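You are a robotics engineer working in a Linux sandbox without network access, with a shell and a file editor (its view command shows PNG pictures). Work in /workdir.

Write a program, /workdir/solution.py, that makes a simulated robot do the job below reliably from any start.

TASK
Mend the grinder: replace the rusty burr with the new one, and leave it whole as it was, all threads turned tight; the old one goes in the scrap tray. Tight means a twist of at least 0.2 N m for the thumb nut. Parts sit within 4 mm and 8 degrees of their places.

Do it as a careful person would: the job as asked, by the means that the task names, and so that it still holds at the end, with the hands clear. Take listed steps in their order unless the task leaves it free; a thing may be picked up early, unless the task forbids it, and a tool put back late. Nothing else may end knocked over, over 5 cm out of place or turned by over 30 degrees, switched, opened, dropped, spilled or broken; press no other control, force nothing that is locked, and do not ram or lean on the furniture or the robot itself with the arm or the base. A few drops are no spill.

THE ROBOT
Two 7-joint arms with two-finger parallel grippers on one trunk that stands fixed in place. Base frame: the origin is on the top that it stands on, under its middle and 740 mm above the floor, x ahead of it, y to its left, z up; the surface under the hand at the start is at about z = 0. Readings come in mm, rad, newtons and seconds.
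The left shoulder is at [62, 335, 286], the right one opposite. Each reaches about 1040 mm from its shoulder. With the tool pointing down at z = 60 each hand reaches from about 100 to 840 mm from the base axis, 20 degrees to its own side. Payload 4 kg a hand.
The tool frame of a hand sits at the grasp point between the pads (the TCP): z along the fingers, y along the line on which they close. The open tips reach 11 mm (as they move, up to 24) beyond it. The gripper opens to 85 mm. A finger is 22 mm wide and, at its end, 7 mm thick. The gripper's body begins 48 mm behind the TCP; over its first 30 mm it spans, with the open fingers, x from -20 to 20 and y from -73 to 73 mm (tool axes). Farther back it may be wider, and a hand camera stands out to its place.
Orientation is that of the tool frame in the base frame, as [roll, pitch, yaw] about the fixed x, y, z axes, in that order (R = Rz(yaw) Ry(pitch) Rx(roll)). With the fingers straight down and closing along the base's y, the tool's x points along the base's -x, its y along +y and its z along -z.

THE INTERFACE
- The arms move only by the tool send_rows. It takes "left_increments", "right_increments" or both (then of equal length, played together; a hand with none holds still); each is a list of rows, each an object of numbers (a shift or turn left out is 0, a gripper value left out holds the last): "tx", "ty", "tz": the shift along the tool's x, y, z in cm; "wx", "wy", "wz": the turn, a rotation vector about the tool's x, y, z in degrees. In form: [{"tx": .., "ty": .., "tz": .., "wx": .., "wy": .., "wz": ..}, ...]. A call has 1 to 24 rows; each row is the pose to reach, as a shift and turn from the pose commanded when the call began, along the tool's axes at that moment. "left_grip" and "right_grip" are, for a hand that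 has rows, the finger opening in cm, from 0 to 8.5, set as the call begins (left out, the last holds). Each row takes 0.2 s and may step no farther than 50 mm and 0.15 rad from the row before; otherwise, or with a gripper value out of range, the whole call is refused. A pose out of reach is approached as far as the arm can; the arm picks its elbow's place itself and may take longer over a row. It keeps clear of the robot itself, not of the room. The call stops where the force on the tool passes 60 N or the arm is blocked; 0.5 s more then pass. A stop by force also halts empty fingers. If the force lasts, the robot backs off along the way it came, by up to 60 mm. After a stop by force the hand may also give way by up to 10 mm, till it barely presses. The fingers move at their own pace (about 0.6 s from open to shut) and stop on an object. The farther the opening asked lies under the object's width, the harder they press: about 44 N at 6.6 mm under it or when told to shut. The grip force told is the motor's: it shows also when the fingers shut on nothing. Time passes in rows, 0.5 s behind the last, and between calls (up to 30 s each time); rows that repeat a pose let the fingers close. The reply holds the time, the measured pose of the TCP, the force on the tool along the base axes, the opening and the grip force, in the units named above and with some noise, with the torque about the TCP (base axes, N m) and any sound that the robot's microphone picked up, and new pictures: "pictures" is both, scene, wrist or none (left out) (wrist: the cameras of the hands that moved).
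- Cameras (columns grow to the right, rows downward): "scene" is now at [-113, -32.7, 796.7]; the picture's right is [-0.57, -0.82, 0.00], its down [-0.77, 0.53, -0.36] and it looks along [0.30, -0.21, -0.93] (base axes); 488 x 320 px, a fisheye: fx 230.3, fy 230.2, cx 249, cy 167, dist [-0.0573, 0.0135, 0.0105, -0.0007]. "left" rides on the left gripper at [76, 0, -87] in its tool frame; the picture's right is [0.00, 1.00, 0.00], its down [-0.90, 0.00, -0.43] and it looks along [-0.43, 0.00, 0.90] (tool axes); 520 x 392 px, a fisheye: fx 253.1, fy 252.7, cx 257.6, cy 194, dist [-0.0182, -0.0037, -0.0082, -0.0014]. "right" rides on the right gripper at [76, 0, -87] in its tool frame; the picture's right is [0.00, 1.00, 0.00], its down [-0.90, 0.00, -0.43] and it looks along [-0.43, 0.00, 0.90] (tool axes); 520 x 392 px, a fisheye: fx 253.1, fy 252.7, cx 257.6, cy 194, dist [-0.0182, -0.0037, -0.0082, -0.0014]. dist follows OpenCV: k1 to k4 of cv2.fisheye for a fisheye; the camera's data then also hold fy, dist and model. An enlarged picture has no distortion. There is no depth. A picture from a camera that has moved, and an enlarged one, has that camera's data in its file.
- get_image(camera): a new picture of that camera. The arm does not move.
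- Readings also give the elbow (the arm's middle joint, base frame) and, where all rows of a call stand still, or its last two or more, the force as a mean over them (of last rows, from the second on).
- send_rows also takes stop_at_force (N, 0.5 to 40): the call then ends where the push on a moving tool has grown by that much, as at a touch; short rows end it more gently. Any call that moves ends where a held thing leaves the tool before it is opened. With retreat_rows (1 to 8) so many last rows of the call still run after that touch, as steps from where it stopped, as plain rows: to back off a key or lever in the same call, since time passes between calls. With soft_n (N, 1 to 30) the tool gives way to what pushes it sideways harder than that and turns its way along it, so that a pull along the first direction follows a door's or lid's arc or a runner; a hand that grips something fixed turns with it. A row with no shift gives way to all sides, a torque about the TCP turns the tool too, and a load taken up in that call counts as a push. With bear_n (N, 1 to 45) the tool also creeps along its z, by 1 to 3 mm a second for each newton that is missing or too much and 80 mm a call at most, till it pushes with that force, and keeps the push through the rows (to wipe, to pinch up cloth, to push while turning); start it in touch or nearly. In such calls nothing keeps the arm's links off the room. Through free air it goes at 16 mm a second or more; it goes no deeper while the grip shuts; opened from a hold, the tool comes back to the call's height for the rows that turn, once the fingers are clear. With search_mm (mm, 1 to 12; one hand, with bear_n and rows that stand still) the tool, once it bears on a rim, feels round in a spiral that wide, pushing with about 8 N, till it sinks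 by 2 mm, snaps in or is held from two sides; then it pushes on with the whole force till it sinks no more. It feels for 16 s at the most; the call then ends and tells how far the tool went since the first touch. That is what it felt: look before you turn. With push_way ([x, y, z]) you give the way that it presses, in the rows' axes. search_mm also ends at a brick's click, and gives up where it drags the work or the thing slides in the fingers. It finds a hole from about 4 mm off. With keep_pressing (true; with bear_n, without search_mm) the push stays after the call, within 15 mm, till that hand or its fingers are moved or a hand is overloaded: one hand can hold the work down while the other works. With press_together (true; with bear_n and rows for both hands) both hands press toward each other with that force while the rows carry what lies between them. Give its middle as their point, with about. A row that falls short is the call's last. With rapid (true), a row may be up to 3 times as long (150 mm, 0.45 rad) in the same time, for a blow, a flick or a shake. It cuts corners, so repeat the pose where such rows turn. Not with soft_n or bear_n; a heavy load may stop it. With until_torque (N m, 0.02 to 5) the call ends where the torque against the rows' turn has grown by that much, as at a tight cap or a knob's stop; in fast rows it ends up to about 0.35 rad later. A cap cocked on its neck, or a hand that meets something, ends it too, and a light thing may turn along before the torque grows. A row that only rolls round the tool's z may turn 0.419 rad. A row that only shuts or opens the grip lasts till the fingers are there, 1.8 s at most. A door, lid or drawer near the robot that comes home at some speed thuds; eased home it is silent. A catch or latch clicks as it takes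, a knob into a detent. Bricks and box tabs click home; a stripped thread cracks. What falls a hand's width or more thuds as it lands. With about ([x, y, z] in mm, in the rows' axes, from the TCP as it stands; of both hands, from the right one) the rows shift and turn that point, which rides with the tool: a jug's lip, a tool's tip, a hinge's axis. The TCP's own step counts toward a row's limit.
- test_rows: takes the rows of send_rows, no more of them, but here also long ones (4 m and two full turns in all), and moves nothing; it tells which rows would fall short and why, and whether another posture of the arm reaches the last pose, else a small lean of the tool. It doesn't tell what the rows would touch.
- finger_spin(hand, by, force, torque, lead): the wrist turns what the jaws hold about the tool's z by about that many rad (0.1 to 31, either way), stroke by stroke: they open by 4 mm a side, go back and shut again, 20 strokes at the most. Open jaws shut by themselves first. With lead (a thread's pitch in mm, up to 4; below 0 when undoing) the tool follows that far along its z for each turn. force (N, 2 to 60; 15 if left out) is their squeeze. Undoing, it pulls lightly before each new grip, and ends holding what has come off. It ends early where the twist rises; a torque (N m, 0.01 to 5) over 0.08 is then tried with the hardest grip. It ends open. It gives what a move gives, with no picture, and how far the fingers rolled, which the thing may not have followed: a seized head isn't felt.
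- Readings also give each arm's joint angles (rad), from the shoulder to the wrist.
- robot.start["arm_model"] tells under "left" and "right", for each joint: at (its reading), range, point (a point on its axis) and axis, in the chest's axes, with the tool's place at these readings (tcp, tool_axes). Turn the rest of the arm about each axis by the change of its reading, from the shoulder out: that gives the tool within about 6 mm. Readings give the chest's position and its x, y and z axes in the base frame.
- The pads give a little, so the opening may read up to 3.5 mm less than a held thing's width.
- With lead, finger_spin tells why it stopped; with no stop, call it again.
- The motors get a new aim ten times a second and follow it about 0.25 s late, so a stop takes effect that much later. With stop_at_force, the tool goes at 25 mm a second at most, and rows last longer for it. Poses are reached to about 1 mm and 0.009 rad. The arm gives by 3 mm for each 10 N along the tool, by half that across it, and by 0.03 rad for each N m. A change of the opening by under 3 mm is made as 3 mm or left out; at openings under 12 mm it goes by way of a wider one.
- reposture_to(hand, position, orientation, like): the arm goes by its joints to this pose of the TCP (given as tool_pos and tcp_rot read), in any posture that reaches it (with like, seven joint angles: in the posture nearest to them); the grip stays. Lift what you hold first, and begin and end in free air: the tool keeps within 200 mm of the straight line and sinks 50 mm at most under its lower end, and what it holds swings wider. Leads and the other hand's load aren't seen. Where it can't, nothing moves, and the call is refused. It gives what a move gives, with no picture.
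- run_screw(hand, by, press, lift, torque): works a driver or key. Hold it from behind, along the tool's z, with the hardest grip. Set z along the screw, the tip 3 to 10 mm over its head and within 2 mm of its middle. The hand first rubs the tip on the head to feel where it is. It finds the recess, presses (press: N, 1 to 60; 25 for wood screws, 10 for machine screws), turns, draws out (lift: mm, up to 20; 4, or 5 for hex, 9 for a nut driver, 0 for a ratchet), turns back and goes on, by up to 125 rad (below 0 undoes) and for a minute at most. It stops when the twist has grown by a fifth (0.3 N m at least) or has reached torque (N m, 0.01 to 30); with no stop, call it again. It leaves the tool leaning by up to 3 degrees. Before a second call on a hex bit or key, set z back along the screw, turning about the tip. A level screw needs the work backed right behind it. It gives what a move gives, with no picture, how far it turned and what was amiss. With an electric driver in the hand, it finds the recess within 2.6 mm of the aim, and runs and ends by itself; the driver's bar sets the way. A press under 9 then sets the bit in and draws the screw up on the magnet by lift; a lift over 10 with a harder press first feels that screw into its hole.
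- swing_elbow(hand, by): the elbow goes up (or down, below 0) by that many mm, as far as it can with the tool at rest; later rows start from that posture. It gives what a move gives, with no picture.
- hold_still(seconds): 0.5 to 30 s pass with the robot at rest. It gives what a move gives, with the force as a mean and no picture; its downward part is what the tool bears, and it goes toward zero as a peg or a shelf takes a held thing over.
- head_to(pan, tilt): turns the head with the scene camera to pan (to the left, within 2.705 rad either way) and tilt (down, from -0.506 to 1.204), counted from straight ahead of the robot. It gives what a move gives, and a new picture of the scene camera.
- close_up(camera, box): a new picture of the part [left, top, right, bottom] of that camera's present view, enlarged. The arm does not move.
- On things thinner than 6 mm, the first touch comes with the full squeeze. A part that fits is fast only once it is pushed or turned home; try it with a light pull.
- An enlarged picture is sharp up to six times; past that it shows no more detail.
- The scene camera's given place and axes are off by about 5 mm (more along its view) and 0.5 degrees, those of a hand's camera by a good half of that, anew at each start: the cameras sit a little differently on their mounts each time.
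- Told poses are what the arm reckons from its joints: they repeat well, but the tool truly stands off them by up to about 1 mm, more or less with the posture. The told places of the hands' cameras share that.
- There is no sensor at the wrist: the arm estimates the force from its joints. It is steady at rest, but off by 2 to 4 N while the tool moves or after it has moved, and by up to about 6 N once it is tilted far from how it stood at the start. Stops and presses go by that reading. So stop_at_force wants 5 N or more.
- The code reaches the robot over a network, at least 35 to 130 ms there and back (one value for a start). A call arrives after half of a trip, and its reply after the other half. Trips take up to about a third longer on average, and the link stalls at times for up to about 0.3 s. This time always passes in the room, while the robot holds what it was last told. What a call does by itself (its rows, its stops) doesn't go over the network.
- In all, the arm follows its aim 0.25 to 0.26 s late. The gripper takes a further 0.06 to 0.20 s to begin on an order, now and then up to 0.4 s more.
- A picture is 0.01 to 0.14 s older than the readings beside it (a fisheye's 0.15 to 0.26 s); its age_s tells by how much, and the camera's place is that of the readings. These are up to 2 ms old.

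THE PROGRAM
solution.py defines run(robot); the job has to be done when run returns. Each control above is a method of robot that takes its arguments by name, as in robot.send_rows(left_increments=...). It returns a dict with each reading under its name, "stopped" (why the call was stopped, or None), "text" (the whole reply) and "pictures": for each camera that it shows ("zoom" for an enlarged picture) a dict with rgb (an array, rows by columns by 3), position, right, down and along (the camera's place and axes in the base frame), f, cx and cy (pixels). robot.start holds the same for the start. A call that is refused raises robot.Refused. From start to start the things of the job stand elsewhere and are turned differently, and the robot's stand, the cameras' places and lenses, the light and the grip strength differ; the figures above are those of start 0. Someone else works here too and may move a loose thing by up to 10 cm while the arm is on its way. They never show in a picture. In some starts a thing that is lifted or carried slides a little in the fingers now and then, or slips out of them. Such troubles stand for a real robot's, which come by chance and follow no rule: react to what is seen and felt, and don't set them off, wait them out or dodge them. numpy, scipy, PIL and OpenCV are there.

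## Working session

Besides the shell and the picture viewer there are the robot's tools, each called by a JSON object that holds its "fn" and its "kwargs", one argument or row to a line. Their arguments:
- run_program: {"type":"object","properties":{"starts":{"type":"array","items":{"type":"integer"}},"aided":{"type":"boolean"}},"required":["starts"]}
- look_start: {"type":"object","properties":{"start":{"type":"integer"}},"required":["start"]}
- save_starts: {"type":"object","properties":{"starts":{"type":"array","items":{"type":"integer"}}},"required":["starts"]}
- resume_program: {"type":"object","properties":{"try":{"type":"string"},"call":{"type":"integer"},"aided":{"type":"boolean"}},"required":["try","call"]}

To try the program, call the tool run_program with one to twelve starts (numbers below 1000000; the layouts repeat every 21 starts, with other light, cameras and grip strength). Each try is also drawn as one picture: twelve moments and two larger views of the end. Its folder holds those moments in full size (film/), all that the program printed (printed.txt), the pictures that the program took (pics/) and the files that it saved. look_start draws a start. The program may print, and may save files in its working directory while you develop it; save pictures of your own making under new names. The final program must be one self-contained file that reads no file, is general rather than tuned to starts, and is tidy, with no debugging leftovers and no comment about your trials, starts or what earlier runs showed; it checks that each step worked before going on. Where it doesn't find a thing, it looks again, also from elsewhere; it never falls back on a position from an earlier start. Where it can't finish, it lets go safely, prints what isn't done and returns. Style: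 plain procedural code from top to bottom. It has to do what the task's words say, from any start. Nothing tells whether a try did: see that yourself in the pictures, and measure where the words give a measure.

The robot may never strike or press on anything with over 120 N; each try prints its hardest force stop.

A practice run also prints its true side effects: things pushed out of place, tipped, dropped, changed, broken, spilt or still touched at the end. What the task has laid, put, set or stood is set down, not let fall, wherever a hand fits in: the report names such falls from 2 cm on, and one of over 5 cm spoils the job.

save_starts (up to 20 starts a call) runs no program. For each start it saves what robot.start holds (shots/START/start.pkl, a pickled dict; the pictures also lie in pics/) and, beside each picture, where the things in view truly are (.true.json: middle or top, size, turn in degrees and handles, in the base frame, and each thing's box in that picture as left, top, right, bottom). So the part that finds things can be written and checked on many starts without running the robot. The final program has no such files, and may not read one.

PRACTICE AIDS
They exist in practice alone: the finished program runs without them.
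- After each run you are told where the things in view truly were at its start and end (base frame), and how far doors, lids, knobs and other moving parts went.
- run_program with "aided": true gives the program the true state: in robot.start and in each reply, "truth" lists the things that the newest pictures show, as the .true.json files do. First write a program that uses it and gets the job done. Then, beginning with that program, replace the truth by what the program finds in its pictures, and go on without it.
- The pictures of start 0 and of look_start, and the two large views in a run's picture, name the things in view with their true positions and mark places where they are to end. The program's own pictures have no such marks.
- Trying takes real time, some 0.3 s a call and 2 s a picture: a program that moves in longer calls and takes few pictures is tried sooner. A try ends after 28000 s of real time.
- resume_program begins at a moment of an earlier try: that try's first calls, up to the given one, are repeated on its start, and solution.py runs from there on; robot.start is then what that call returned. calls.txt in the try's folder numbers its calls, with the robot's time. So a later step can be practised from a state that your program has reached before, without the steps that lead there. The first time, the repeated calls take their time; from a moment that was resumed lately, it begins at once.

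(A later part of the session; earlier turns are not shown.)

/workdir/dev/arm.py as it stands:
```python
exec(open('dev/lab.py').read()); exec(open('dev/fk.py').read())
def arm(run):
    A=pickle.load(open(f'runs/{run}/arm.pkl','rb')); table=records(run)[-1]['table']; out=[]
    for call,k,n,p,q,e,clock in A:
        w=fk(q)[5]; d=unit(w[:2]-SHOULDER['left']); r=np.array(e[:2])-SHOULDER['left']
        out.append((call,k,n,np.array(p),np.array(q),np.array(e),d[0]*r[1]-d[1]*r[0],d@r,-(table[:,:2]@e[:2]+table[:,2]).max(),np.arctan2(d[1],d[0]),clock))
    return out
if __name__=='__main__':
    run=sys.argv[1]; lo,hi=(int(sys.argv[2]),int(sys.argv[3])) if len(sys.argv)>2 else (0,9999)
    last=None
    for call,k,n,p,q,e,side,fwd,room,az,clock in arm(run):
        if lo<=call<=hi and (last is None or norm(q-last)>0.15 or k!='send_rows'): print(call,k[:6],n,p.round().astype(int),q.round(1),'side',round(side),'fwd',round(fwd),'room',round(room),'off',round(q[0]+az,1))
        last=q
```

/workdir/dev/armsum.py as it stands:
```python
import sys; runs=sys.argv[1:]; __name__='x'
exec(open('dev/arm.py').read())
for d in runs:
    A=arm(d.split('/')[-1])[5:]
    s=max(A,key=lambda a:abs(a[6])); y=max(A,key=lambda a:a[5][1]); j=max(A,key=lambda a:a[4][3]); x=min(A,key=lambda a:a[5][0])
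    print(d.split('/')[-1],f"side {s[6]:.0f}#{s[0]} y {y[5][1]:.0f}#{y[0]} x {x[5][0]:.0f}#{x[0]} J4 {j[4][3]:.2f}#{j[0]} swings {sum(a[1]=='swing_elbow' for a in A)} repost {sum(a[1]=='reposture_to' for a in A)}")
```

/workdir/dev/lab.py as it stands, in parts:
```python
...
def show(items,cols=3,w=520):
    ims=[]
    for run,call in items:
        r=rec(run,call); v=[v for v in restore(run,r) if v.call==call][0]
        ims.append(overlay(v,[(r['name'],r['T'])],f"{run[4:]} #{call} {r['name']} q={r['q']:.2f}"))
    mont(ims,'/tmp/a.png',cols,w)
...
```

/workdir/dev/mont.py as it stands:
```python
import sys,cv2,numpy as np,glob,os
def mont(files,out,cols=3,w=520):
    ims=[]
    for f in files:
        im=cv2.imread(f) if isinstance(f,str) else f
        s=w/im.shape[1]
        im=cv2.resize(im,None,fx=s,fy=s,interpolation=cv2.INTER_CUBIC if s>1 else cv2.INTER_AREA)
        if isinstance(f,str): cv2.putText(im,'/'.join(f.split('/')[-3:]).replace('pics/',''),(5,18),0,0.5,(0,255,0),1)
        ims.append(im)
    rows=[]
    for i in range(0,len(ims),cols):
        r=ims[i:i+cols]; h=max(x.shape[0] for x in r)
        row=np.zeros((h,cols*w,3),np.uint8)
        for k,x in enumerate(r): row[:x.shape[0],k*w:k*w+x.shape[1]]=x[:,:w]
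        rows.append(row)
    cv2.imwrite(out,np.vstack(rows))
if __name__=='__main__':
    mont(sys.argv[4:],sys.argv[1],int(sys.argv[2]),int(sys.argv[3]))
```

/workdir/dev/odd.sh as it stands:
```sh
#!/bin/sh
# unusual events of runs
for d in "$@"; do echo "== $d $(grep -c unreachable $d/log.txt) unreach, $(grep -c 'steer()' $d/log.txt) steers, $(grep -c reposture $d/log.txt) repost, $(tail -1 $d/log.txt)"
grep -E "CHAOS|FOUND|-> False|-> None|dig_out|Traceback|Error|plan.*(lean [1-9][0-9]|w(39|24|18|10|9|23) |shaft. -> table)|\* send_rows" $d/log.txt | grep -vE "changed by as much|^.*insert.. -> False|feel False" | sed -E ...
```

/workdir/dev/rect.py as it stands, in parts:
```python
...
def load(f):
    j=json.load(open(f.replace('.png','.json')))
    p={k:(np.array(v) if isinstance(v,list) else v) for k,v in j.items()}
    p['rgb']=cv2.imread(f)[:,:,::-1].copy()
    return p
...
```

{"fn": "run_program", "kwargs": {
  "starts": [43,51,54,55,56,57,58,59,60,61,62,64],
  "aided": true
}}

```text
start 43: the program ran to its end; ended at 606 s after 359 calls; force stops 0; side effects: none; picture: runs/028_start43/film.png
truly, at the start (base frame, mm): coffee grinder middle [293.0, -6.0, 88.0], turned 57.0 degrees; new burr middle [404.0, -175.0, 24.0], turned 126.0 degrees; bridge bar middle [290.0, -5.0, 148.0], turned 57.0 degrees; grinder crank middle [313.0, 31.0, 174.0], turned 57.0 degrees; thumb nut middle [290.0, -5.0, 173.0], turned 57.0 degrees; rusty burr middle [290.0, -5.0, 118.0], turned 57.0 degrees; scrap top [552.0, 92.0, 4.0], turned 11.0 degrees; leaflet middle [575.0, 270.0, 133.0], turned -1.0 degrees; scrap tray middle [552.0, 92.0, 13.0], turned 11.0 degrees
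truly, at the end (base frame, mm): coffee grinder middle [293.0, -6.0, 88.0], turned 57.0 degrees; new burr middle [291.0, -5.0, 118.0], turned 118.0 degrees; bridge bar middle [290.0, -5.0, 148.0], turned 58.0 degrees; grinder crank middle [313.0, 31.0, 173.0], turned 58.0 degrees; thumb nut middle [290.0, -5.0, 173.0], turned -80.0 degrees; rusty burr middle [552.0, 91.0, 28.0], turned 88.0 degrees; scrap top [552.0, 92.0, 4.0], turned 11.0 degrees; leaflet middle [575.0, 270.0, 133.0], turned -1.0 degrees
Done: the new burr is in, the nut is tight and the rusty burr is in the tray.

start 51: the program ran to its end; ended at 615 s after 358 calls; force stops 0; side effects: none; picture: runs/028_start51/film.png
truly, at the start (base frame, mm): coffee grinder middle [279.0, 253.0, 88.0], turned -35.0 degrees; new burr middle [88.0, 229.0, 24.0], turned -10.0 degrees; bridge bar middle [281.0, 255.0, 148.0], turned -35.0 degrees; grinder crank middle [315.0, 231.0, 174.0], turned -35.0 degrees; thumb nut middle [281.0, 255.0, 173.0], turned -35.0 degrees; rusty burr middle [281.0, 255.0, 118.0], turned -35.0 degrees; scrap top [163.0, -21.0, 4.0], turned -135.0 degrees; leaflet middle [431.0, -74.0, 133.0], turned -95.0 degrees; scrap tray middle [163.0, -21.0, 13.0], turned -135.0 degrees
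truly, at the end (base frame, mm): coffee grinder middle [279.0, 253.0, 88.0], turned -35.0 degrees; new burr middle [280.0, 255.0, 118.0], turned -43.0 degrees; bridge bar middle [281.0, 256.0, 148.0], turned -36.0 degrees; grinder crank middle [315.0, 232.0, 173.0], turned -35.0 degrees; thumb nut middle [281.0, 256.0, 173.0], turned -174.0 degrees; rusty burr middle [164.0, -20.0, 28.0], turned -97.0 degrees; scrap top [163.0, -21.0, 4.0], turned -135.0 degrees; leaflet middle [431.0, -74.0, 133.0], turned -95.0 degrees
Done: the new burr is in, the nut is tight and the rusty burr is in the tray.

start 54: the program ran to its end; ended at 573 s after 353 calls; force stops 0; side effects: none; picture: runs/028_start54/film.png
truly, at the start (base frame, mm): coffee grinder middle [414.0, 232.0, 88.0], turned -42.0 degrees; new burr middle [297.0, 75.0, 24.0], turned -148.0 degrees; bridge bar middle [416.0, 235.0, 148.0], turned -42.0 degrees; grinder crank middle [447.0, 206.0, 174.0], turned -42.0 degrees; thumb nut middle [416.0, 235.0, 173.0], turned -42.0 degrees; rusty burr middle [416.0, 235.0, 118.0], turned -42.0 degrees; scrap top [183.0, -124.0, 4.0], turned -51.0 degrees; leaflet middle [485.0, -184.0, 133.0], turned -94.0 degrees; scrap tray middle [183.0, -124.0, 13.0], turned -51.0 degrees
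truly, at the end (base frame, mm): coffee grinder middle [414.0, 232.0, 88.0], turned -42.0 degrees; new burr middle [415.0, 234.0, 118.0], turned -130.0 degrees; bridge bar middle [416.0, 234.0, 148.0], turned -42.0 degrees; grinder crank middle [446.0, 206.0, 173.0], turned -43.0 degrees; thumb nut middle [416.0, 235.0, 173.0], turned -173.0 degrees; rusty burr middle [181.0, -124.0, 28.0], turned -99.0 degrees; scrap top [183.0, -124.0, 4.0], turned -51.0 degrees; leaflet middle [485.0, -184.0, 133.0], turned -94.0 degrees
Done: the new burr is in, the nut is tight and the rusty burr is in the tray.

start 55: the program ran to its end; ended at 561 s after 341 calls; force stops 0; side effects: none; picture: runs/028_start55/film.png
truly, at the start (base frame, mm): coffee grinder middle [400.0, 56.0, 88.0], turned -91.0 degrees; new burr middle [280.0, 179.0, 24.0], turned 151.0 degrees; bridge bar middle [404.0, 56.0, 148.0], turned -91.0 degrees; grinder crank middle [403.0, 14.0, 174.0], turned -91.0 degrees; thumb nut middle [404.0, 56.0, 173.0], turned -91.0 degrees; rusty burr middle [404.0, 56.0, 118.0], turned -91.0 degrees; scrap top [211.0, -22.0, 4.0], turned 143.0 degrees; scrap tray middle [211.0, -22.0, 13.0], turned 143.0 degrees; leaflet middle [648.0, -77.0, 133.0], turned -77.0 degrees
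truly, at the end (base frame, mm): coffee grinder middle [400.0, 56.0, 88.0], turned -91.0 degrees; new burr middle [403.0, 56.0, 118.0], turned 165.0 degrees; bridge bar middle [403.0, 56.0, 148.0], turned -91.0 degrees; grinder crank middle [402.0, 14.0, 173.0], turned -91.0 degrees; thumb nut middle [403.0, 56.0, 173.0], turned 141.0 degrees; rusty burr middle [211.0, -22.0, 28.0], turned -115.0 degrees; scrap top [211.0, -22.0, 4.0], turned 143.0 degrees
Done: the new burr is in, the nut is tight and the rusty burr is in the tray.

start 56: the program ran to its end; ended at 622 s after 373 calls; force stops 0; side effects: none; picture: runs/028_start56/film.png
truly, at the start (base frame, mm): coffee grinder middle [260.0, 199.0, 88.0], turned -88.0 degrees; new burr middle [291.0, 1.0, 24.0], turned 91.0 degrees; bridge bar middle [263.0, 199.0, 148.0], turned -88.0 degrees; grinder crank middle [264.0, 157.0, 174.0], turned -88.0 degrees; thumb nut middle [263.0, 199.0, 173.0], turned -88.0 degrees; rusty burr middle [263.0, 199.0, 118.0], turned -88.0 degrees; scrap top [215.0, -239.0, 4.0], turned -84.0 degrees; leaflet middle [544.0, -118.0, 133.0], turned -105.0 degrees; scrap tray middle [215.0, -239.0, 13.0], turned -84.0 degrees
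truly, at the end (base frame, mm): coffee grinder middle [260.0, 199.0, 88.0], turned -89.0 degrees; new burr middle [264.0, 199.0, 118.0], turned 104.0 degrees; bridge bar middle [263.0, 199.0, 148.0], turned -89.0 degrees; grinder crank middle [264.0, 157.0, 173.0], turned -89.0 degrees; thumb nut middle [263.0, 199.0, 173.0], turned 136.0 degrees; rusty burr middle [217.0, -239.0, 28.0], turned -115.0 degrees; scrap top [215.0, -239.0, 4.0], turned -84.0 degrees; scrap tray middle [215.0, -239.0, 13.0], turned -84.0 degrees; leaflet middle [544.0, -118.0, 133.0], turned -105.0 degrees
Done: the new burr is in, the nut is tight and the rusty burr is in the tray.

start 57: the program ran to its end; ended at 566 s after 349 calls; force stops 0; side effects: none; picture: runs/028_start57/film.png
truly, at the start (base frame, mm): coffee grinder middle [308.0, 233.0, 88.0], turned -90.0 degrees; new burr middle [285.0, 89.0, 24.0], turned 80.0 degrees; bridge bar middle [312.0, 233.0, 148.0], turned -90.0 degrees; grinder crank middle [311.0, 191.0, 174.0], turned -90.0 degrees; thumb nut middle [312.0, 233.0, 173.0], turned -90.0 degrees; rusty burr middle [312.0, 233.0, 118.0], turned -90.0 degrees; scrap top [267.0, -51.0, 4.0], turned -128.0 degrees; leaflet middle [547.0, -73.0, 133.0], turned -89.0 degrees; scrap tray middle [267.0, -51.0, 13.0], turned -128.0 degrees
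truly, at the end (base frame, mm): coffee grinder middle [308.0, 233.0, 88.0], turned -90.0 degrees; new burr middle [312.0, 233.0, 118.0], turned 88.0 degrees; bridge bar middle [312.0, 234.0, 148.0], turned -90.0 degrees; grinder crank middle [313.0, 191.0, 173.0], turned -89.0 degrees; thumb nut middle [312.0, 233.0, 173.0], turned 132.0 degrees; rusty burr middle [267.0, -51.0, 28.0], turned -139.0 degrees; scrap top [267.0, -51.0, 4.0], turned -128.0 degrees
Done: the new burr is in, the nut is tight and the rusty burr is in the tray.

start 58: the program ran to its end; ended at 1001 s after 636 calls; force stops 0; side effects: none; picture: runs/028_start58/film.png
truly, at the start (base frame, mm): coffee grinder middle [240.0, -56.0, 88.0], turned -154.0 degrees; new burr middle [367.0, 112.0, 24.0], turned -140.0 degrees; bridge bar middle [241.0, -59.0, 148.0], turned -154.0 degrees; grinder crank middle [203.0, -77.0, 174.0], turned -154.0 degrees; thumb nut middle [241.0, -59.0, 173.0], turned -154.0 degrees; rusty burr middle [241.0, -59.0, 118.0], turned -154.0 degrees; scrap top [209.0, -249.0, 4.0], turned -98.0 degrees; leaflet middle [504.0, -237.0, 133.0], turned -96.0 degrees; scrap tray middle [209.0, -249.0, 13.0], turned -98.0 degrees
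truly, at the end (base frame, mm): coffee grinder middle [240.0, -54.0, 88.0], turned -149.0 degrees; new burr middle [242.0, -57.0, 118.0], turned -160.0 degrees; bridge bar middle [243.0, -57.0, 148.0], turned -149.0 degrees; grinder crank middle [206.0, -79.0, 173.0], turned -148.0 degrees; thumb nut middle [242.0, -57.0, 173.0], turned -169.0 degrees; rusty burr middle [210.0, -250.0, 28.0], turned -98.0 degrees; scrap top [209.0, -249.0, 4.0], turned -98.0 degrees; leaflet middle [504.0, -237.0, 133.0], turned -96.0 degrees; scrap tray middle [209.0, -249.0, 13.0], turned -98.0 degrees
Done: the new burr is in, the nut is tight and the rusty burr is in the tray.

start 59: the program ran to its end; ended at 674 s after 418 calls; force stops 0; side effects: none; picture: runs/028_start59/film.png
truly, at the start (base frame, mm): coffee grinder middle [333.0, 186.0, 88.0], turned -102.0 degrees; new burr middle [227.0, -19.0, 24.0], turned -6.0 degrees; bridge bar middle [337.0, 185.0, 148.0], turned -102.0 degrees; grinder crank middle [328.0, 144.0, 174.0], turned -102.0 degrees; thumb nut middle [337.0, 185.0, 173.0], turned -102.0 degrees; rusty burr middle [337.0, 185.0, 118.0], turned -102.0 degrees; scrap top [405.0, -152.0, 4.0], turned 55.0 degrees; leaflet middle [663.0, -73.0, 133.0], turned -80.0 degrees; scrap tray middle [405.0, -152.0, 13.0], turned 55.0 degrees
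truly, at the end (base frame, mm): coffee grinder middle [333.0, 186.0, 88.0], turned -102.0 degrees; new burr middle [337.0, 185.0, 118.0], turned 42.0 degrees; bridge bar middle [337.0, 185.0, 148.0], turned -101.0 degrees; grinder crank middle [330.0, 144.0, 173.0], turned -100.0 degrees; thumb nut middle [337.0, 185.0, 173.0], turned 4.0 degrees; rusty burr middle [406.0, -153.0, 28.0], turned -133.0 degrees; scrap top [405.0, -152.0, 4.0], turned 55.0 degrees
Done: the new burr is in, the nut is tight and the rusty burr is in the tray.

start 60: the program ran to its end; ended at 587 s after 348 calls; force stops 0; side effects: none; picture: runs/028_start60/film.png
truly, at the start (base frame, mm): coffee grinder middle [393.0, 86.0, 88.0], turned -106.0 degrees; new burr middle [124.0, -92.0, 24.0], turned 171.0 degrees; bridge bar middle [397.0, 85.0, 148.0], turned -106.0 degrees; grinder crank middle [385.0, 45.0, 174.0], turned -106.0 degrees; thumb nut middle [397.0, 85.0, 173.0], turned -106.0 degrees; rusty burr middle [397.0, 85.0, 118.0], turned -106.0 degrees; scrap top [404.0, -103.0, 4.0], turned 177.0 degrees; scrap tray middle [404.0, -103.0, 13.0], turned 177.0 degrees
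truly, at the end (base frame, mm): coffee grinder middle [393.0, 86.0, 88.0], turned -106.0 degrees; new burr middle [397.0, 85.0, 118.0], turned -153.0 degrees; bridge bar middle [397.0, 85.0, 148.0], turned -106.0 degrees; grinder crank middle [386.0, 45.0, 173.0], turned -106.0 degrees; thumb nut middle [397.0, 85.0, 173.0], turned 115.0 degrees; rusty burr middle [403.0, -104.0, 28.0], turned -120.0 degrees; scrap top [404.0, -103.0, 4.0], turned 177.0 degrees
Done: the new burr is in, the nut is tight and the rusty burr is in the tray.

start 61: the program ran to its end; ended at 555 s after 341 calls; force stops 0; side effects: none; picture: runs/028_start61/film.png
truly, at the start (base frame, mm): coffee grinder middle [363.0, 117.0, 88.0], turned -138.0 degrees; new burr middle [194.0, -154.0, 24.0], turned 94.0 degrees; bridge bar middle [365.0, 114.0, 148.0], turned -138.0 degrees; grinder crank middle [334.0, 86.0, 174.0], turned -138.0 degrees; thumb nut middle [365.0, 114.0, 173.0], turned -138.0 degrees; rusty burr middle [365.0, 114.0, 118.0], turned -138.0 degrees; scrap top [370.0, -128.0, 4.0], turned 78.0 degrees; leaflet middle [605.0, -158.0, 133.0], turned -99.0 degrees; scrap tray middle [370.0, -128.0, 13.0], turned 78.0 degrees
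truly, at the end (base frame, mm): coffee grinder middle [363.0, 117.0, 88.0], turned -138.0 degrees; new burr middle [364.0, 114.0, 118.0], turned 133.0 degrees; bridge bar middle [365.0, 115.0, 148.0], turned -139.0 degrees; grinder crank middle [334.0, 87.0, 173.0], turned -138.0 degrees; thumb nut middle [365.0, 115.0, 173.0], turned 80.0 degrees; rusty burr middle [368.0, -128.0, 28.0], turned -170.0 degrees; scrap top [370.0, -128.0, 4.0], turned 78.0 degrees
Done: the new burr is in, the nut is tight and the rusty burr is in the tray.

start 62: the program ran to its end; ended at 570 s after 345 calls; force stops 0; side effects: none; picture: runs/028_start62/film.png
truly, at the start (base frame, mm): coffee grinder middle [359.0, 196.0, 88.0], turned -119.0 degrees; new burr middle [336.0, -127.0, 24.0], turned 54.0 degrees; bridge bar middle [362.0, 194.0, 148.0], turned -119.0 degrees; grinder crank middle [342.0, 158.0, 174.0], turned -119.0 degrees; thumb nut middle [362.0, 194.0, 173.0], turned -119.0 degrees; rusty burr middle [362.0, 194.0, 118.0], turned -119.0 degrees; scrap top [215.0, -204.0, 4.0], turned 1.0 degrees; leaflet middle [647.0, -198.0, 133.0], turned -93.0 degrees
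truly, at the end (base frame, mm): coffee grinder middle [359.0, 196.0, 88.0], turned -119.0 degrees; new burr middle [362.0, 195.0, 118.0], turned 100.0 degrees; bridge bar middle [362.0, 194.0, 148.0], turned -119.0 degrees; grinder crank middle [341.0, 157.0, 173.0], turned -119.0 degrees; thumb nut middle [362.0, 194.0, 173.0], turned 103.0 degrees; rusty burr middle [215.0, -205.0, 28.0], turned 173.0 degrees; scrap top [215.0, -204.0, 4.0], turned 1.0 degrees
Done: the new burr is in, the nut is tight and the rusty burr is in the tray.

start 64: the program ran to its end; ended at 565 s after 337 calls; force stops 0; side effects: none; picture: runs/028_start64/film.png
truly, at the start (base frame, mm): coffee grinder middle [293.0, -6.0, 88.0], turned 57.0 degrees; new burr middle [404.0, -174.0, 24.0], turned 126.0 degrees; bridge bar middle [290.0, -4.0, 148.0], turned 57.0 degrees; grinder crank middle [313.0, 31.0, 174.0], turned 57.0 degrees; thumb nut middle [290.0, -4.0, 173.0], turned 57.0 degrees; rusty burr middle [290.0, -4.0, 118.0], turned 57.0 degrees; scrap top [552.0, 92.0, 4.0], turned 11.0 degrees; leaflet middle [575.0, 270.0, 133.0], turned -1.0 degrees; scrap tray middle [552.0, 92.0, 13.0], turned 11.0 degrees
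truly, at the end (base frame, mm): coffee grinder middle [293.0, -6.0, 88.0], turned 58.0 degrees; new burr middle [290.0, -4.0, 118.0], turned 100.0 degrees; bridge bar middle [290.0, -4.0, 148.0], turned 58.0 degrees; grinder crank middle [312.0, 32.0, 173.0], turned 59.0 degrees; thumb nut middle [290.0, -4.0, 173.0], turned -80.0 degrees; rusty burr middle [550.0, 95.0, 28.0], turned 79.0 degrees; scrap top [552.0, 92.0, 4.0], turned 11.0 degrees; leaflet middle [575.0, 270.0, 133.0], turned -1.0 degrees
Done: the new burr is in, the nut is tight and the rusty burr is in the tray.
```

```bash
cd /workdir && N=30 dev/odd.sh runs/028_*; python3 dev/armsum.py runs/028_*
```

```text
== runs/028_start43 0 unreach, 6 steers, 0 repost,  606.0 #359  cpu 44
== runs/028_start51 0 unreach, 4 steers, 0 repost,  614.7 #358  cpu 45
#176 plan(new burr,shaft) -> table w22 lean 30 twist -3
== runs/028_start54 0 unreach, 4 steers, 0 repost,  573.1 #353  cpu 47
#239 FOUND crank rel [217, 51, 21] h-38 t0.0 [true d[-0.8, 0.8, -0.5] h-38 t0]
#239 pick(crank,22) -> False w=85.2
== runs/028_start55 0 unreach, 4 steers, 0 repost,  561.3 #341  cpu 42
== runs/028_start56 0 unreach, 4 steers, 0 repost,  621.5 #373  cpu 47
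#216 pick(bar,22) -> False w=34.8
#230 FOUND bar rel [52, -163, 5] h-88 t0.0 [true d[-0.4, 0.4, -0] h-88 t0]
#230 pick(bar,22) -> False w=84.8
== runs/028_start57 0 unreach, 5 steers, 1 repost,  565.6 #349  cpu 42
== runs/028_start58 3 unreach, 8 steers, 0 repost, 1000.6 #636  cpu 147
#102 * [242.6, -59.2, 215.1] w 0.0 ['r5 the held thing left the tool
#102 pick(nut,25) -> False w=0.0
#109 FOUND nut rel [-1, -0, 179] h-133 t0.2 [true d[0.8, -0.2, 0.7] h78 t0]
#141 pick(nut,25) -> False w=38.8
#174 pick(nut,25) -> False w=38.8
#206 pick(nut,25) -> False w=38.8
#234 FOUND nut rel [3, -24, 116] h-131 t136.1 [true d[0.5, -0.3, -1.2] h-61 t136]
#234 pick(nut,25) -> False w=85.3
#234 plan(nut,table) -> None
#234 dig_out(nut,table)
#291 pick(nut) -> False w=39.2
#316 FOUND nut rel [5, -23, 116] h-163 t103.6 [true d[0.5, -0, 0.7] h-72 t104]
#316 pick(nut) -> False w=85.3
#327 pick(nut) -> False w=40.0
#341 see_held() -> False in hand [3.31, -13.95, 17.94] tilt 104.4
#362 FOUND nut rel [103, 77, 12] h109 t89.9 [true d[0.4, -0.2, 1.1] h-160 t90]
#422 * [413.1, 259.6, 56.3] w 0.0 ['r8 the held thing left the tool
#422 pick(bar,22) -> False w=0.0
#431 FOUND bar rel [168, 315, 5] h-154 t0.0 [true d[0.8, 0.3, -0] h-153 t0]
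#524 plan(nut,shaft) -> table w26.3 lean 45 twist -43
#538 see_held() -> False in hand [4.44, -1.33, 26.63] tilt 47.6
#552 FOUND nut rel [153, 176, 12] h171 t0.0 [true d[0.9, -0.4, -0.5] h-98 t0]
== runs/028_start59 1 unreach, 4 steers, 0 repost,  673.7 #418  cpu 62
#107 * [411.6, 320.9, 162.8] w 0.0 ['heard: thud', 'r8 the held thing left the tool
#116 FOUND nut rel [93, 168, 12] h120 t153.5 [true d[0.6, -0.4, 0.4] h-87 t153]
#261 plan(nut,shaft) -> table w25 lean 18 twist 24
#292 FOUND nut rel [92, 194, 12] h-56 t90.1 [true d[-0.3, -0.9, 0.4] h37 t90]
#294 plan(nut,shaft) -> table w25 lean 15 twist 120
#321 FOUND nut rel [97, 189, 12] h31 t0.0 [true d[0.6, -0.8, -0.5] h62 t0]
== runs/028_start60 0 unreach, 5 steers, 0 repost,  587.4 #348  cpu 44
== runs/028_start61 0 unreach, 4 steers, 0 repost,  554.9 #341  cpu 41
== runs/028_start62 0 unreach, 4 steers, 0 repost,  569.8 #345  cpu 43
== runs/028_start64 0 unreach, 4 steers, 0 repost,  565.3 #337  cpu 41
028_start43 side 137#38 y 333#359 x 28#6 J4 1.89#163 swings 1 repost 0
028_start51 side 89#183 y 361#149 x 1#27 J4 2.44#182 swings 0 repost 0
028_start54 side 263#345 y 537#345 x 28#6 J4 2.18#181 swings 2 repost 0
028_start55 side -100#26 y 354#6 x 28#6 J4 2.42#184 swings 1 repost 0
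028_start56 side 61#175 y 375#16 x 16#300 J4 2.36#167 swings 0 repost 0
028_start57 side -70#230 y 388#75 x 30#6 J4 2.30#161 swings 0 repost 1
028_start58 side -132#536 y 375#526 x 27#636 J4 2.36#253 swings 4 repost 0
028_start59 side 206#395 y 467#397 x 30#418 J4 2.30#300 swings 5 repost 0
028_start60 side 140#41 y 355#41 x 28#348 J4 2.29#237 swings 1 repost 0
028_start61 side 170#39 y 397#39 x 27#7 J4 2.17#149 swings 2 repost 0
028_start62 side 213#322 y 474#324 x 29#6 J4 2.35#147 swings 1 repost 0
028_start64 side 132#38 y 333#337 x 27#337 J4 1.89#163 swings 1 repost 0
```

```bash
cd /workdir && awk -F'#' '{split($2,a," "); if (a[1]>=85 && a[1]<=365) print}' runs/028_start58/log.txt | grep -v "fit body" | sed -E 's/ +/ /g; s/; the commanded.*//' | cut -c1-175
```

```text
 187.0 #90 fit nut left[90] q=0.90 e=0.90 c=0.78 [241.9, -58.3, 168.6] h-133 t0.2 [true d[0.9, 0.7, 1.1] h79 t0]
 187.0 #92 plan(nut,table) -> table w25 lean 0 twist 7 grip [-0.0, -0.0, 26.7]
 194.0 #97 fit nut left[97] q=0.75 e=0.75 c=0.95 [242.2, -58.9, 168.5] h-163 t0.1 [true d[1.2, 0.1, 1.0] h79 t0]
 202.7 #102 * send_rows [242.6, -59.2, 215.1] F [0.7, 0.3, -0.6] w 0.0 ['stopped in row 5 (left hand): the held thing left the tool
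 202.7 #102 lose(nut) -> [243.0, -59.0, 188.0]
 202.7 #102 pick(nut,25) -> False w=0.0
 202.7 #102 search(nut)
 207.4 #109 search_shaft(nut)
 207.4 #109 fit nut left[109] q=0.73 e=0.73 c=0.95 [241.7, -59.2, 168.2] h-133 t0.2 [true d[0.8, -0.2, 0.7] h78 t0]
 207.4 #109 FOUND nut rel [-1.0, -0.0, 179.0] [241.7, -59.2, 168.2] h-133 t0.2 [true d[0.8, -0.2, 0.7] h78 t0]
 207.4 #109 spin_nut(1)
 214.4 #114 fit nut left[114] q=0.80 e=0.80 c=0.81 [241.5, -59.0, 168.4] h-133 t0.2 [true d[0.5, 0.0, 0.9] h78 t0]
 229.5 #125 fit nut left[125] q=0.88 e=0.88 c=0.80 [242.0, -58.8, 168.6] h-135 t0.2 [true d[1.0, 0.3, 1.1] h76 t0]
 229.5 #127 plan(nut,table) -> table w25 lean 0 twist 6 grip [-0.0, 0.0, 26.7]
 236.6 #132 fit nut left[132] q=0.76 e=0.76 c=0.95 [242.1, -59.4, 168.4] h-135 t0.2 [true d[1.0, -0.4, 0.9] h76 t0]
 244.7 #137 * send_rows [242.0, -59.7, 194.8] F [2.6, -1.4, 3.5] w 26.0 ["stopped in row 3 (left hand): the force on the tool changed by as much as was asked
 244.7 #137 feel False aim [242.0, -59.4, 214.7] off [0.01, -0.26, -19.94] F [2.6, -1.4, 3.5]
 249.5 #141 pick(nut,25) -> False w=38.8
 249.5 #141 spin_nut(1)
 255.4 #146 fit nut left[146] q=0.77 e=0.77 c=0.79 [241.4, -59.1, 168.5] h-134 t0.2 [true d[0.4, -0.0, 1.0] h77 t0]
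 270.4 #157 fit nut left[157] q=0.89 e=0.89 c=0.78 [242.3, -57.8, 168.5] h-134 t0.2 [true d[0.3, 0.2, 1.0] h76 t0]
 273.2 #158 swing [41.0, 158.0, 669.8] -> [59.0, 170.9, 675.1] None
 273.2 #160 plan(nut,table) -> table w25 lean 0 twist 6 grip [-0.0, 0.0, 26.7]
 278.8 #165 fit nut left[165] q=0.75 e=0.75 c=0.96 [242.2, -58.7, 168.2] h-135 t0.1 [true d[0.2, -0.7, 0.7] h76 t0]
 286.9 #170 * send_rows [242.5, -56.7, 195.8] F [0.5, 4.6, 3.0] w 26.0 ["stopped in row 3 (left hand): the force on the tool changed by as much as was asked
 286.9 #170 feel False aim [242.2, -58.7, 214.7] off [0.34, 1.96, -18.93] F [0.5, 4.6, 3.0]
 291.9 #174 pick(nut,25) -> False w=38.8
 291.9 #174 spin_nut(1)
 297.9 #179 fit nut left[179] q=0.79 e=0.79 c=0.82 [242.0, -56.2, 168.6] h-135 t0.2 [true d[-0.0, -0.2, 1.1] h77 t0]
 313.6 #190 fit nut left[190] q=0.88 e=0.88 c=0.75 [242.5, -56.5, 168.4] h-126 t0.1 [true d[0.5, 0.5, 0.9] h85 t0]
 313.6 #192 plan(nut,table) -> table w25 lean 0 twist 14 grip [-0.0, 0.0, 26.7]
 320.5 #197 fit nut left[197] q=0.73 e=0.73 c=0.97 [242.6, -57.1, 168.3] h-126 t0.2 [true d[0.6, -0.1, 0.8] h85 t0]
 328.5 #202 * send_rows [242.8, -60.5, 202.2] F [2.9, -0.7, 14.9] w 26.0 ["stopped in row 3 (left hand): the force on the tool changed by as much as was asked
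 328.5 #202 feel False aim [242.5, -57.1, 214.7] off [0.26, -3.38, -12.53] F [2.9, -0.7, 14.9]
 333.7 #206 pick(nut,25) -> False w=38.8
 333.7 #206 bring(nut,table)
 333.7 #208 plan(nut,table) -> table w25 lean 0 twist 14 grip [-0.0, 0.0, 26.7]
 336.1 #213 fit nut left[213] q=0.00 e=0.13 c=0.00 [242.7, -57.1, 167.3] h-131 t0.9 [true d[-3.4, 23.9, 62.8] h-61 t136]
 336.1 #213 search(nut)
 336.1 #213 lose(nut) -> [243.0, -57.0, 168.0]
 342.4 #220 search_shaft(nut)
 342.4 #220 fit nut left[220] q=0.00 e=0.08 c=0.00 [242.5, -56.5, 165.1] h-158 t0.2 [true d[-3.4, 24.4, 60.6] h-61 t136]
 345.1 #224 fit nut left[224] q=0.00 e=0.09 c=0.00 [231.1, -291.1, 4.0] h4 t0.0 [true d[-14.9, -210.1, -100.5] h-61 t136]
 345.1 #225 fit nut left[225] q=0.00 e=0.16 c=0.00 [247.5, -190.6, 16.4] h-108 t90.0 [true d[-2.1, -120.5, -99.6] h-61 t136]
 361.4 #234 search_shaft(nut)
 361.4 #234 fit nut left[228, 231, 234] q=0.00 e=0.12 c=0.00 [243.0, -56.3, 167.7] h-152 t0.2 [true d[-3.0, 24.7, 63.2] h-61 t136]
 361.4 #234 fit nut left[228, 231, 234] q=0.76 e=0.76 c=0.91 [253.4, -77.4, 123.1] h-131 t136.1 [true d[0.5, -0.3, -1.2] h-61 t136]
 361.4 #234 FOUND nut rel [3.0, -24.0, 116.0] [253.4, -77.4, 123.1] h-131 t136.1 [true d[0.5, -0.3, -1.2] h-61 t136]
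 361.4 #234 pick(nut,25) -> False w=85.3
 361.4 #234 plan(nut,table) -> None
 361.4 #234 dig_out(nut,table)
 361.4 #234 bring(crank,table)
 361.4 #235 unreachable: left hand would fall short: row 9, 10, 11 (row 9: the arm would meet the robot's body; short by 5.0 mm and 0.9
 361.4 #237 plan(crank,table) -> table w22 lean 0 twist 95 grip [1.0, -0.0, 25.2]
 393.6 #242 fit crank left[242] q=0.71 e=0.71 c=0.98 [241.3, -57.1, 151.5] h-151 t0.9 [true d[-0.1, 0.5, -1.3] h-150 t0]
 402.5 #247 feel True aim [240.8, -57.4, 213.4] off [-0.1, -0.5, 0.4] F [1.5, -1.0, -0.9]
 402.5 #247 pick(crank,22) -> True w=22.0
 402.5 #247 set_down(table)
 405.9 #250 fit crank left[250] held q=0.72 e=0.72 c=0.85 [286.4, 141.1, 44.2] h-149 t0.7 [true d[-1.0, -0.4, -0.8] h-148 t3]
 405.9 #250 see_held() -> True in hand [-0.17, 0.29, 26.7] tilt 0.5
 409.9 #252 feel True aim [286.1, 142.3, 23.7] off [1.68, -0.78, 1.6] F [2.4, -0.3, 4.8]
 413.5 #256 fit crank left[256] q=0.63 e=0.63 c=0.90 [288.3, 142.4, 0.0] h-149 t0.0 [true d[0.3, 0.7, -0.5] h-148 t0]
 413.5 #256 bring(bar,table)
 413.5 #257 unreachable: left hand would fall short: row 9, 10, 11 (row 9: the arm would meet the robot's body; short by 5.0 mm and 0.9
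 413.5 #259 plan(bar,table) -> table w22 lean 0 twist 95 grip [-0.0, -0.0, 25.2]
 418.4 #264 fit bar left[264] q=0.79 e=0.79 c=0.98 [242.4, -56.4, 143.1] h-150 t0.4 [true d[0.4, -0.4, 0.1] h-149 t0]
 428.3 #269 feel True aim [242.2, -56.3, 213.6] off [-0.13, -0.36, 0.22] F [2.4, 1.1, -0.7]
 428.3 #269 pick(bar,22) -> True w=22.0
 428.3 #269 set_down(table)
 434.2 #272 swing [242.9, 196.9, 640.9] -> [246.9, 222.0, 647.1] None
 434.2 #273 fit bar left[273] held q=0.83 e=0.83 c=0.90 [411.1, 258.8, 45.5] h-153 t0.5 [true d[0.1, -0.2, -0.5] h-152 t0]
 434.2 #273 see_held() -> True in hand [-0.21, -0.06, 25.76] tilt 0.7
 438.1 #275 feel True aim [409.9, 260.0, 22.8] off [1.41, -0.86, 3.04] F [3.3, 0.9, 6.8]
 442.1 #279 fit bar left[279] q=0.81 e=0.81 c=0.93 [411.9, 259.2, 0.0] h-152 t0.0 [true d[0.9, 0.2, 0.0] h-151 t0]
 442.1 #279 bring(nut,table)
 442.1 #281 unreachable: left hand would fall short: row 8, 9, 10, 11 (row 8: joint 6, 7 at its end (1 is at the shoulder); short by 2.
 442.1 #282 plan(nut,table) -> table w26.3 lean 0 twist -9 grip [-10.5, -11.8, -7.4]
 453.6 #285 fit nut left[285] q=0.65 e=0.65 c=0.95 [254.2, -77.3, 124.1] h-131 t135.7 [true d[1.1, -0.1, -0.1] h-61 t136]
 463.2 #291 pick(nut) -> False w=39.2
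 463.2 #293 plan(nut,table) -> table w26.3 lean 0 twist -9 grip [-8.4, -11.3, -5.0]
 469.2 #296 fit nut left[296] q=0.25 e=0.25 c=0.50 [258.0, -75.3, 124.4] h-139 t130.7 [true d[2.5, 0.3, 0.9] h-72 t104]
 469.2 #296 search(nut)
 469.2 #296 lose(nut) -> [254.0, -77.0, 124.0]
 474.9 #303 search_shaft(nut)
 474.9 #303 fit nut left[303] q=0.00 e=0.09 c=0.00 [242.5, -56.8, 172.8] h-137 t0.4 [true d[-5.4, 23.2, 68.3] h-72 t104]
 477.6 #307 fit nut left[307] q=0.00 e=0.15 c=0.00 [236.8, -291.7, 4.0] h27 t0.0 [true d[-11.2, -211.7, -100.5] h-72 t104]
 477.6 #308 fit nut left[308] q=0.00 e=0.10 c=0.00 [244.7, -201.5, 4.0] h25 t0.0 [true d[-3.3, -121.5, -100.5] h-72 t104]
 493.9 #316 search_shaft(nut)
 493.9 #316 fit nut left[313, 316] q=0.00 e=0.09 c=0.00 [242.6, -56.9, 175.3] h-122 t0.3 [true d[-5.4, 23.1, 70.8] h-72 t104]
 493.9 #316 fit nut left[313, 316] q=0.60 e=0.60 c=0.67 [259.3, -77.2, 119.4] h-163 t103.6 [true d[0.5, -0.0, 0.7] h-72 t104]
 493.9 #316 FOUND nut rel [5.0, -23.0, 116.0] [259.3, -77.2, 119.4] h-163 t103.6 [true d[0.5, -0.0, 0.7] h-72 t104]
 493.9 #316 pick(nut) -> False w=85.3
 493.9 #318 plan(nut,table) -> table w26.3 lean 0 twist 6 grip [-21.8, -3.5, 4.7]
 514.0 #321 fit nut left[321] q=0.70 e=0.70 c=0.76 [260.0, -77.1, 119.8] h-163 t103.9 [true d[1.2, 0.1, 1.0] h-72 t104]
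 522.8 #327 pick(nut) -> False w=40.0
 522.8 #329 plan(nut,table) -> table w26.3 lean 0 twist -25 grip [-17.6, -8.7, 3.8]
 529.2 #332 fit nut left[332] q=0.60 e=0.60 c=0.95 [261.8, -74.2, 119.0] h-152 t98.5 [true d[0.7, -0.5, 1.3] h-61 t98]
 540.5 #337 feel True aim [252.3, -70.0, 220.2] off [0.37, 0.42, 0.4] F [1.5, 0.0, 1.0]
 540.5 #337 pick(nut) -> True w=23.7
 540.5 #337 set_down(table)
 547.4 #341 fit nut left[341] held q=0.37 e=0.37 c=0.89 [351.7, 8.4, 38.2] h114 t107.6 [true d[-0.5, -4.5, -21.3] h-165 t96]
 547.4 #341 see_held() -> False in hand [3.31, -13.95, 17.94] tilt 104.4
 551.9 #343 * send_rows [367.4, 27.8, 24.8] F [2.6, 1.5, 5.2] w 23.7 ["stopped in row 9 (left hand): the force on the tool changed by as much as was asked
 551.9 #343 feel False aim [367.9, 27.2, 20.4] off [-0.5, 0.61, 4.43] F [2.6, 1.5, 5.2]
 555.8 #346 search(nut)
 555.8 #346 lose(nut) -> [356.0, 11.0, 13.0]
 562.8 #353 search_shaft(nut)
 562.8 #353 fit nut left[353] q=0.00 e=0.07 c=0.00 [242.6, -56.8, 172.2] h-146 t0.5 [true d[-102.5, -76.7, 171.7] h-160 t90]
 569.3 #357 fit nut left[357] q=0.60 e=0.60 c=0.96 [349.8, 9.3, 12.4] h109 t90.2 [true d[1.0, 0.2, 0.4] h-160 t90]
 569.3 #358 fit nut left[358] q=0.00 e=0.21 c=0.00 [229.4, -310.2, 18.7] h76 t104.7 [true d[-113.7, -319.3, 3.8] h-160 t90]
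 569.3 #359 fit nut left[359] q=0.00 e=0.06 c=0.00 [189.0, -201.5, 4.0] h13 t0.0 [true d[-156.0, -221.5, 3.5] h-160 t90]
 579.0 #362 fit nut left[362] q=0.60 e=0.60 c=0.91 [349.1, 8.9, 13.1] h109 t89.9 [true d[0.4, -0.2, 1.1] h-160 t90]
 579.0 #362 FOUND nut rel [103.0, 77.0, 12.0] [349.1, 8.9, 13.1] h109 t89.9 [true d[0.4, -0.2, 1.1] h-160 t90]
 579.0 #362 bring(crank,table)
 579.0 #362 bring(bar,table)
 579.0 #362 bring(old burr,tray)
 579.0 #364 plan(old burr,tray) -> tray w22 lean 0 twist -10 grip [-0.0, 0.0, 54.7]
```

```bash
cd /workdir && python3 - <<'E'
import pickle,numpy as np
for a in pickle.load(open('runs/028_start58/arm.pkl','rb')):
    if 74<=a[0]<=141 or 198<=a[0]<=208: print(a[0],a[1][:6],a[2],a[3],np.round(a[4],2).tolist(),a[6])
E
awk -F'#' '{split($2,a," "); if (a[1]>=30 && a[1]<=160) print}' runs/028_start58/log.txt | grep "fit body" | sed -E 's/ +/ /g' | cut -c1-150
```

```text
74 send_r 1 [241.9, -59.2, 193.7] [0.77, 0.45, -0.52, 1.73, 0.26, 1.02, 1.86] 155.0
75 send_r 20 [241.3, -59.5, 194.6] [1.47, 0.42, 0.48, 1.75, -0.22, 1.02, -1.87] 159.6
76 send_r 1 [241.1, -58.6, 194.5] [1.47, 0.42, 0.48, 1.75, -0.22, 1.02, -1.87] 160.6
77 send_r 20 [241.9, -59.0, 194.5] [0.77, 0.46, -0.52, 1.73, 0.26, 1.03, 1.86] 165.2
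78 send_r 1 [241.9, -59.1, 194.5] [0.77, 0.46, -0.52, 1.72, 0.26, 1.03, 1.86] 166.6
79 send_r 20 [241.2, -59.3, 195.1] [1.46, 0.42, 0.47, 1.75, -0.22, 1.02, -1.87] 171.2
80 send_r 1 [241.3, -58.5, 194.9] [1.46, 0.42, 0.47, 1.75, -0.22, 1.03, -1.87] 172.2
81 send_r 20 [241.7, -58.7, 194.6] [0.77, 0.45, -0.52, 1.73, 0.26, 1.02, 1.86] 176.8
82 send_r 1 [241.5, -59.0, 194.7] [0.77, 0.45, -0.52, 1.73, 0.26, 1.02, 1.86] 178.0
83 send_r 20 [241.6, -58.8, 194.8] [1.47, 0.42, 0.47, 1.75, -0.22, 1.02, -1.87] 182.6
84 send_r 1 [241.5, -58.7, 194.7] [1.47, 0.42, 0.47, 1.75, -0.22, 1.02, -1.87] 183.6
85 send_r 1 [241.5, -58.8, 194.8] [1.47, 0.42, 0.47, 1.75, -0.22, 1.02, -1.87] 184.4
86 send_r 5 [241.5, -58.9, 255.0] [1.48, 0.35, 0.48, 1.64, -0.17, 1.2, -1.92] 186.2
87 send_r 1 [241.5, -59.0, 254.9] [1.48, 0.35, 0.48, 1.64, -0.17, 1.2, -1.92] 187.0
93 send_r 1 [241.5, -59.0, 255.0] [1.48, 0.35, 0.48, 1.64, -0.17, 1.2, -1.92] 189.8
94 send_r 18 [242.8, -58.1, 255.3] [1.19, 0.33, 0.08, 1.63, -0.02, 1.18, -0.09] 194.0
98 send_r 1 [242.7, -58.1, 255.3] [1.19, 0.33, 0.08, 1.63, -0.02, 1.18, -0.09] 196.3
99 send_r 3 [242.8, -58.5, 225.3] [1.19, 0.36, 0.08, 1.69, -0.03, 1.09, -0.09] 197.5
100 send_r 8 [241.9, -58.9, 195.3] [1.18, 0.4, 0.07, 1.74, -0.03, 1.0, -0.09] 199.7
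101 send_r 1 [241.7, -59.0, 195.5] [1.18, 0.4, 0.07, 1.74, -0.03, 1.0, -0.09] 200.9
102 send_r 5 [242.6, -59.2, 215.1] [1.18, 0.38, 0.07, 1.7, -0.03, 1.06, -0.1] 202.7
103 hold_s 0 [242.6, -59.3, 215.1] [1.18, 0.38, 0.07, 1.7, -0.03, 1.06, -0.1] 204.3
104 send_r 1 [242.7, -59.3, 215.2] [1.18, 0.38, 0.07, 1.7, -0.02, 1.06, -0.1] 205.7
106 send_r 5 [241.8, -58.9, 276.1] [1.16, 0.32, 0.04, 1.58, -0.01, 1.25, 0.02] 207.4
110 send_r 1 [241.8, -58.9, 276.0] [1.16, 0.32, 0.04, 1.58, -0.01, 1.25, 0.03] 209.8
111 send_r 20 [241.7, -58.7, 239.0] [0.87, 0.38, -0.36, 1.65, 0.15, 1.15, 1.97] 214.4
115 send_r 3 [241.5, -58.9, 216.0] [0.87, 0.4, -0.36, 1.69, 0.16, 1.08, 1.95] 217.2
116 send_r 6 [242.0, -58.6, 193.8] [0.88, 0.43, -0.36, 1.73, 0.18, 1.01, 1.94] 219.0
117 send_r 1 [242.3, -58.9, 195.0] [0.87, 0.43, -0.36, 1.73, 0.18, 1.02, 1.94] 220.2
118 send_r 20 [241.9, -58.6, 194.7] [1.58, 0.44, 0.64, 1.76, -0.3, 1.04, -1.79] 224.8
119 send_r 1 [241.5, -58.9, 194.6] [1.58, 0.44, 0.64, 1.76, -0.3, 1.04, -1.79] 225.8
120 send_r 1 [241.5, -58.9, 194.5] [1.58, 0.44, 0.64, 1.76, -0.3, 1.04, -1.79] 227.1
121 send_r 5 [241.6, -58.7, 254.7] [1.6, 0.37, 0.66, 1.64, -0.24, 1.21, -1.84] 228.7
122 send_r 1 [241.6, -58.7, 254.3] [1.6, 0.37, 0.66, 1.65, -0.24, 1.21, -1.84] 229.5
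128 send_r 1 [241.6, -58.7, 254.4] [1.6, 0.37, 0.66, 1.65, -0.24, 1.21, -1.84] 232.3
129 send_r 18 [242.6, -58.5, 255.0] [1.32, 0.33, 0.26, 1.64, -0.09, 1.18, 0.0] 236.6
133 send_r 1 [242.5, -58.6, 254.9] [1.32, 0.33, 0.26, 1.64, -0.09, 1.18, 0.0] 238.8
134 send_r 3 [241.6, -59.0, 224.7] [1.31, 0.36, 0.24, 1.7, -0.1, 1.09, 0.01] 240.0
135 send_r 8 [242.1, -59.7, 194.3] [1.3, 0.4, 0.23, 1.75, -0.11, 1.0, 0.02] 242.2
136 send_r 1 [242.0, -59.7, 195.2] [1.3, 0.4, 0.23, 1.74, -0.11, 1.0, 0.02] 243.4
137 send_r 5 [242.0, -59.7, 194.8] [1.3, 0.4, 0.23, 1.74, -0.1, 1.0, 0.01] 244.7
138 send_r 2 [242.0, -59.8, 194.8] [1.3, 0.4, 0.23, 1.74, -0.1, 1.01, 0.01] 245.7
139 send_r 1 [242.0, -59.8, 194.8] [1.3, 0.4, 0.23, 1.74, -0.1, 1.01, 0.01] 247.1
140 send_r 5 [241.7, -59.4, 255.8] [1.3, 0.33, 0.23, 1.63, -0.08, 1.19, -0.01] 248.7
141 send_r 1 [241.7, -59.4, 255.5] [1.3, 0.33, 0.23, 1.63, -0.08, 1.19, -0.01] 249.5
198 send_r 1 [242.2, -58.1, 254.8] [1.44, 0.34, 0.42, 1.64, -0.14, 1.19, -0.1] 322.9
199 send_r 3 [242.3, -58.5, 225.2] [1.43, 0.37, 0.41, 1.7, -0.16, 1.1, -0.09] 324.1
200 send_r 8 [242.0, -58.6, 194.3] [1.42, 0.41, 0.39, 1.75, -0.18, 1.01, -0.07] 326.2
201 send_r 1 [242.9, -58.0, 194.6] [1.42, 0.41, 0.39, 1.75, -0.18, 1.01, -0.07] 327.2
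202 send_r 5 [242.8, -60.5, 202.2] [1.42, 0.4, 0.39, 1.74, -0.17, 1.03, -0.08] 328.5
203 send_r 3 [242.8, -60.5, 201.9] [1.41, 0.4, 0.39, 1.74, -0.18, 1.02, -0.07] 329.7
204 send_r 1 [242.7, -60.6, 201.8] [1.41, 0.4, 0.39, 1.74, -0.17, 1.02, -0.07] 331.3
205 send_r 5 [242.7, -55.9, 247.7] [1.42, 0.35, 0.39, 1.66, -0.13, 1.17, -0.1] 332.9
206 send_r 1 [242.6, -55.9, 247.4] [1.42, 0.35, 0.39, 1.66, -0.13, 1.17, -0.1] 333.7
 68.8 #42 fit body left[41, 42] q=0.65 e=0.65 c=0.80 [241.4, -59.1, -0.0] h-155 t0.0 [true d[1.4, -3.1, -0.0] h-154 t0]
 187.0 #89 fit body left[88, 89] q=0.59 e=0.59 c=0.78 [241.5, -58.7, 0.0] h-155 t0.0 [true d[1.5, -2.7, 0.0] h-154 t0]
 194.0 #96 fit body left[95, 96] q=0.62 e=0.62 c=0.78 [241.7, -59.0, 0.0] h-155 t0.0 [true d[1.7, -3.0, 0.0] h-154 t0]
 207.4 #108 fit body left[107, 108] q=0.61 e=0.61 c=0.72 [241.9, -58.9, 0.0] h-155 t0.0 [true d[1.9, -2.9, 0.0] h-154 t0]
 214.4 #113 fit body left[112, 113] q=0.62 e=0.62 c=0.78 [241.7, -58.8, 0.0] h-155 t0.0 [true d[1.8, -2.8, 0.0] h-154 t0]
 229.5 #124 fit body left[123, 124] q=0.65 e=0.65 c=0.72 [242.0, -58.7, -0.0] h-155 t0.0 [true d[2.0, -2.7, -0.0] h-154 t0]
 236.6 #131 fit body left[130, 131] q=0.62 e=0.62 c=0.78 [242.0, -59.3, -0.0] h-155 t0.0 [true d[2.0, -3.3, -0.0] h-154 t0]
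 255.4 #145 fit body left[144, 145] q=0.59 e=0.59 c=0.79 [241.5, -58.9, -0.0] h-156 t0.0 [true d[1.5, -2.8, -0.0] h-154 t0]
 270.4 #156 fit body left[155, 156] q=0.64 e=0.64 c=0.71 [242.3, -57.8, -0.0] h-154 t0.0 [true d[2.3, -2.8, -0.0] h-153 t0]
```

```bash
cd /workdir && cat > /tmp/t.py <<'E'
exec(open('dev/lab.py').read())
show([('028_start58',c) for c in (90,97,109,125,132,197)],3,480)
E
python3 /tmp/t.py
```

```text
(no output)
```

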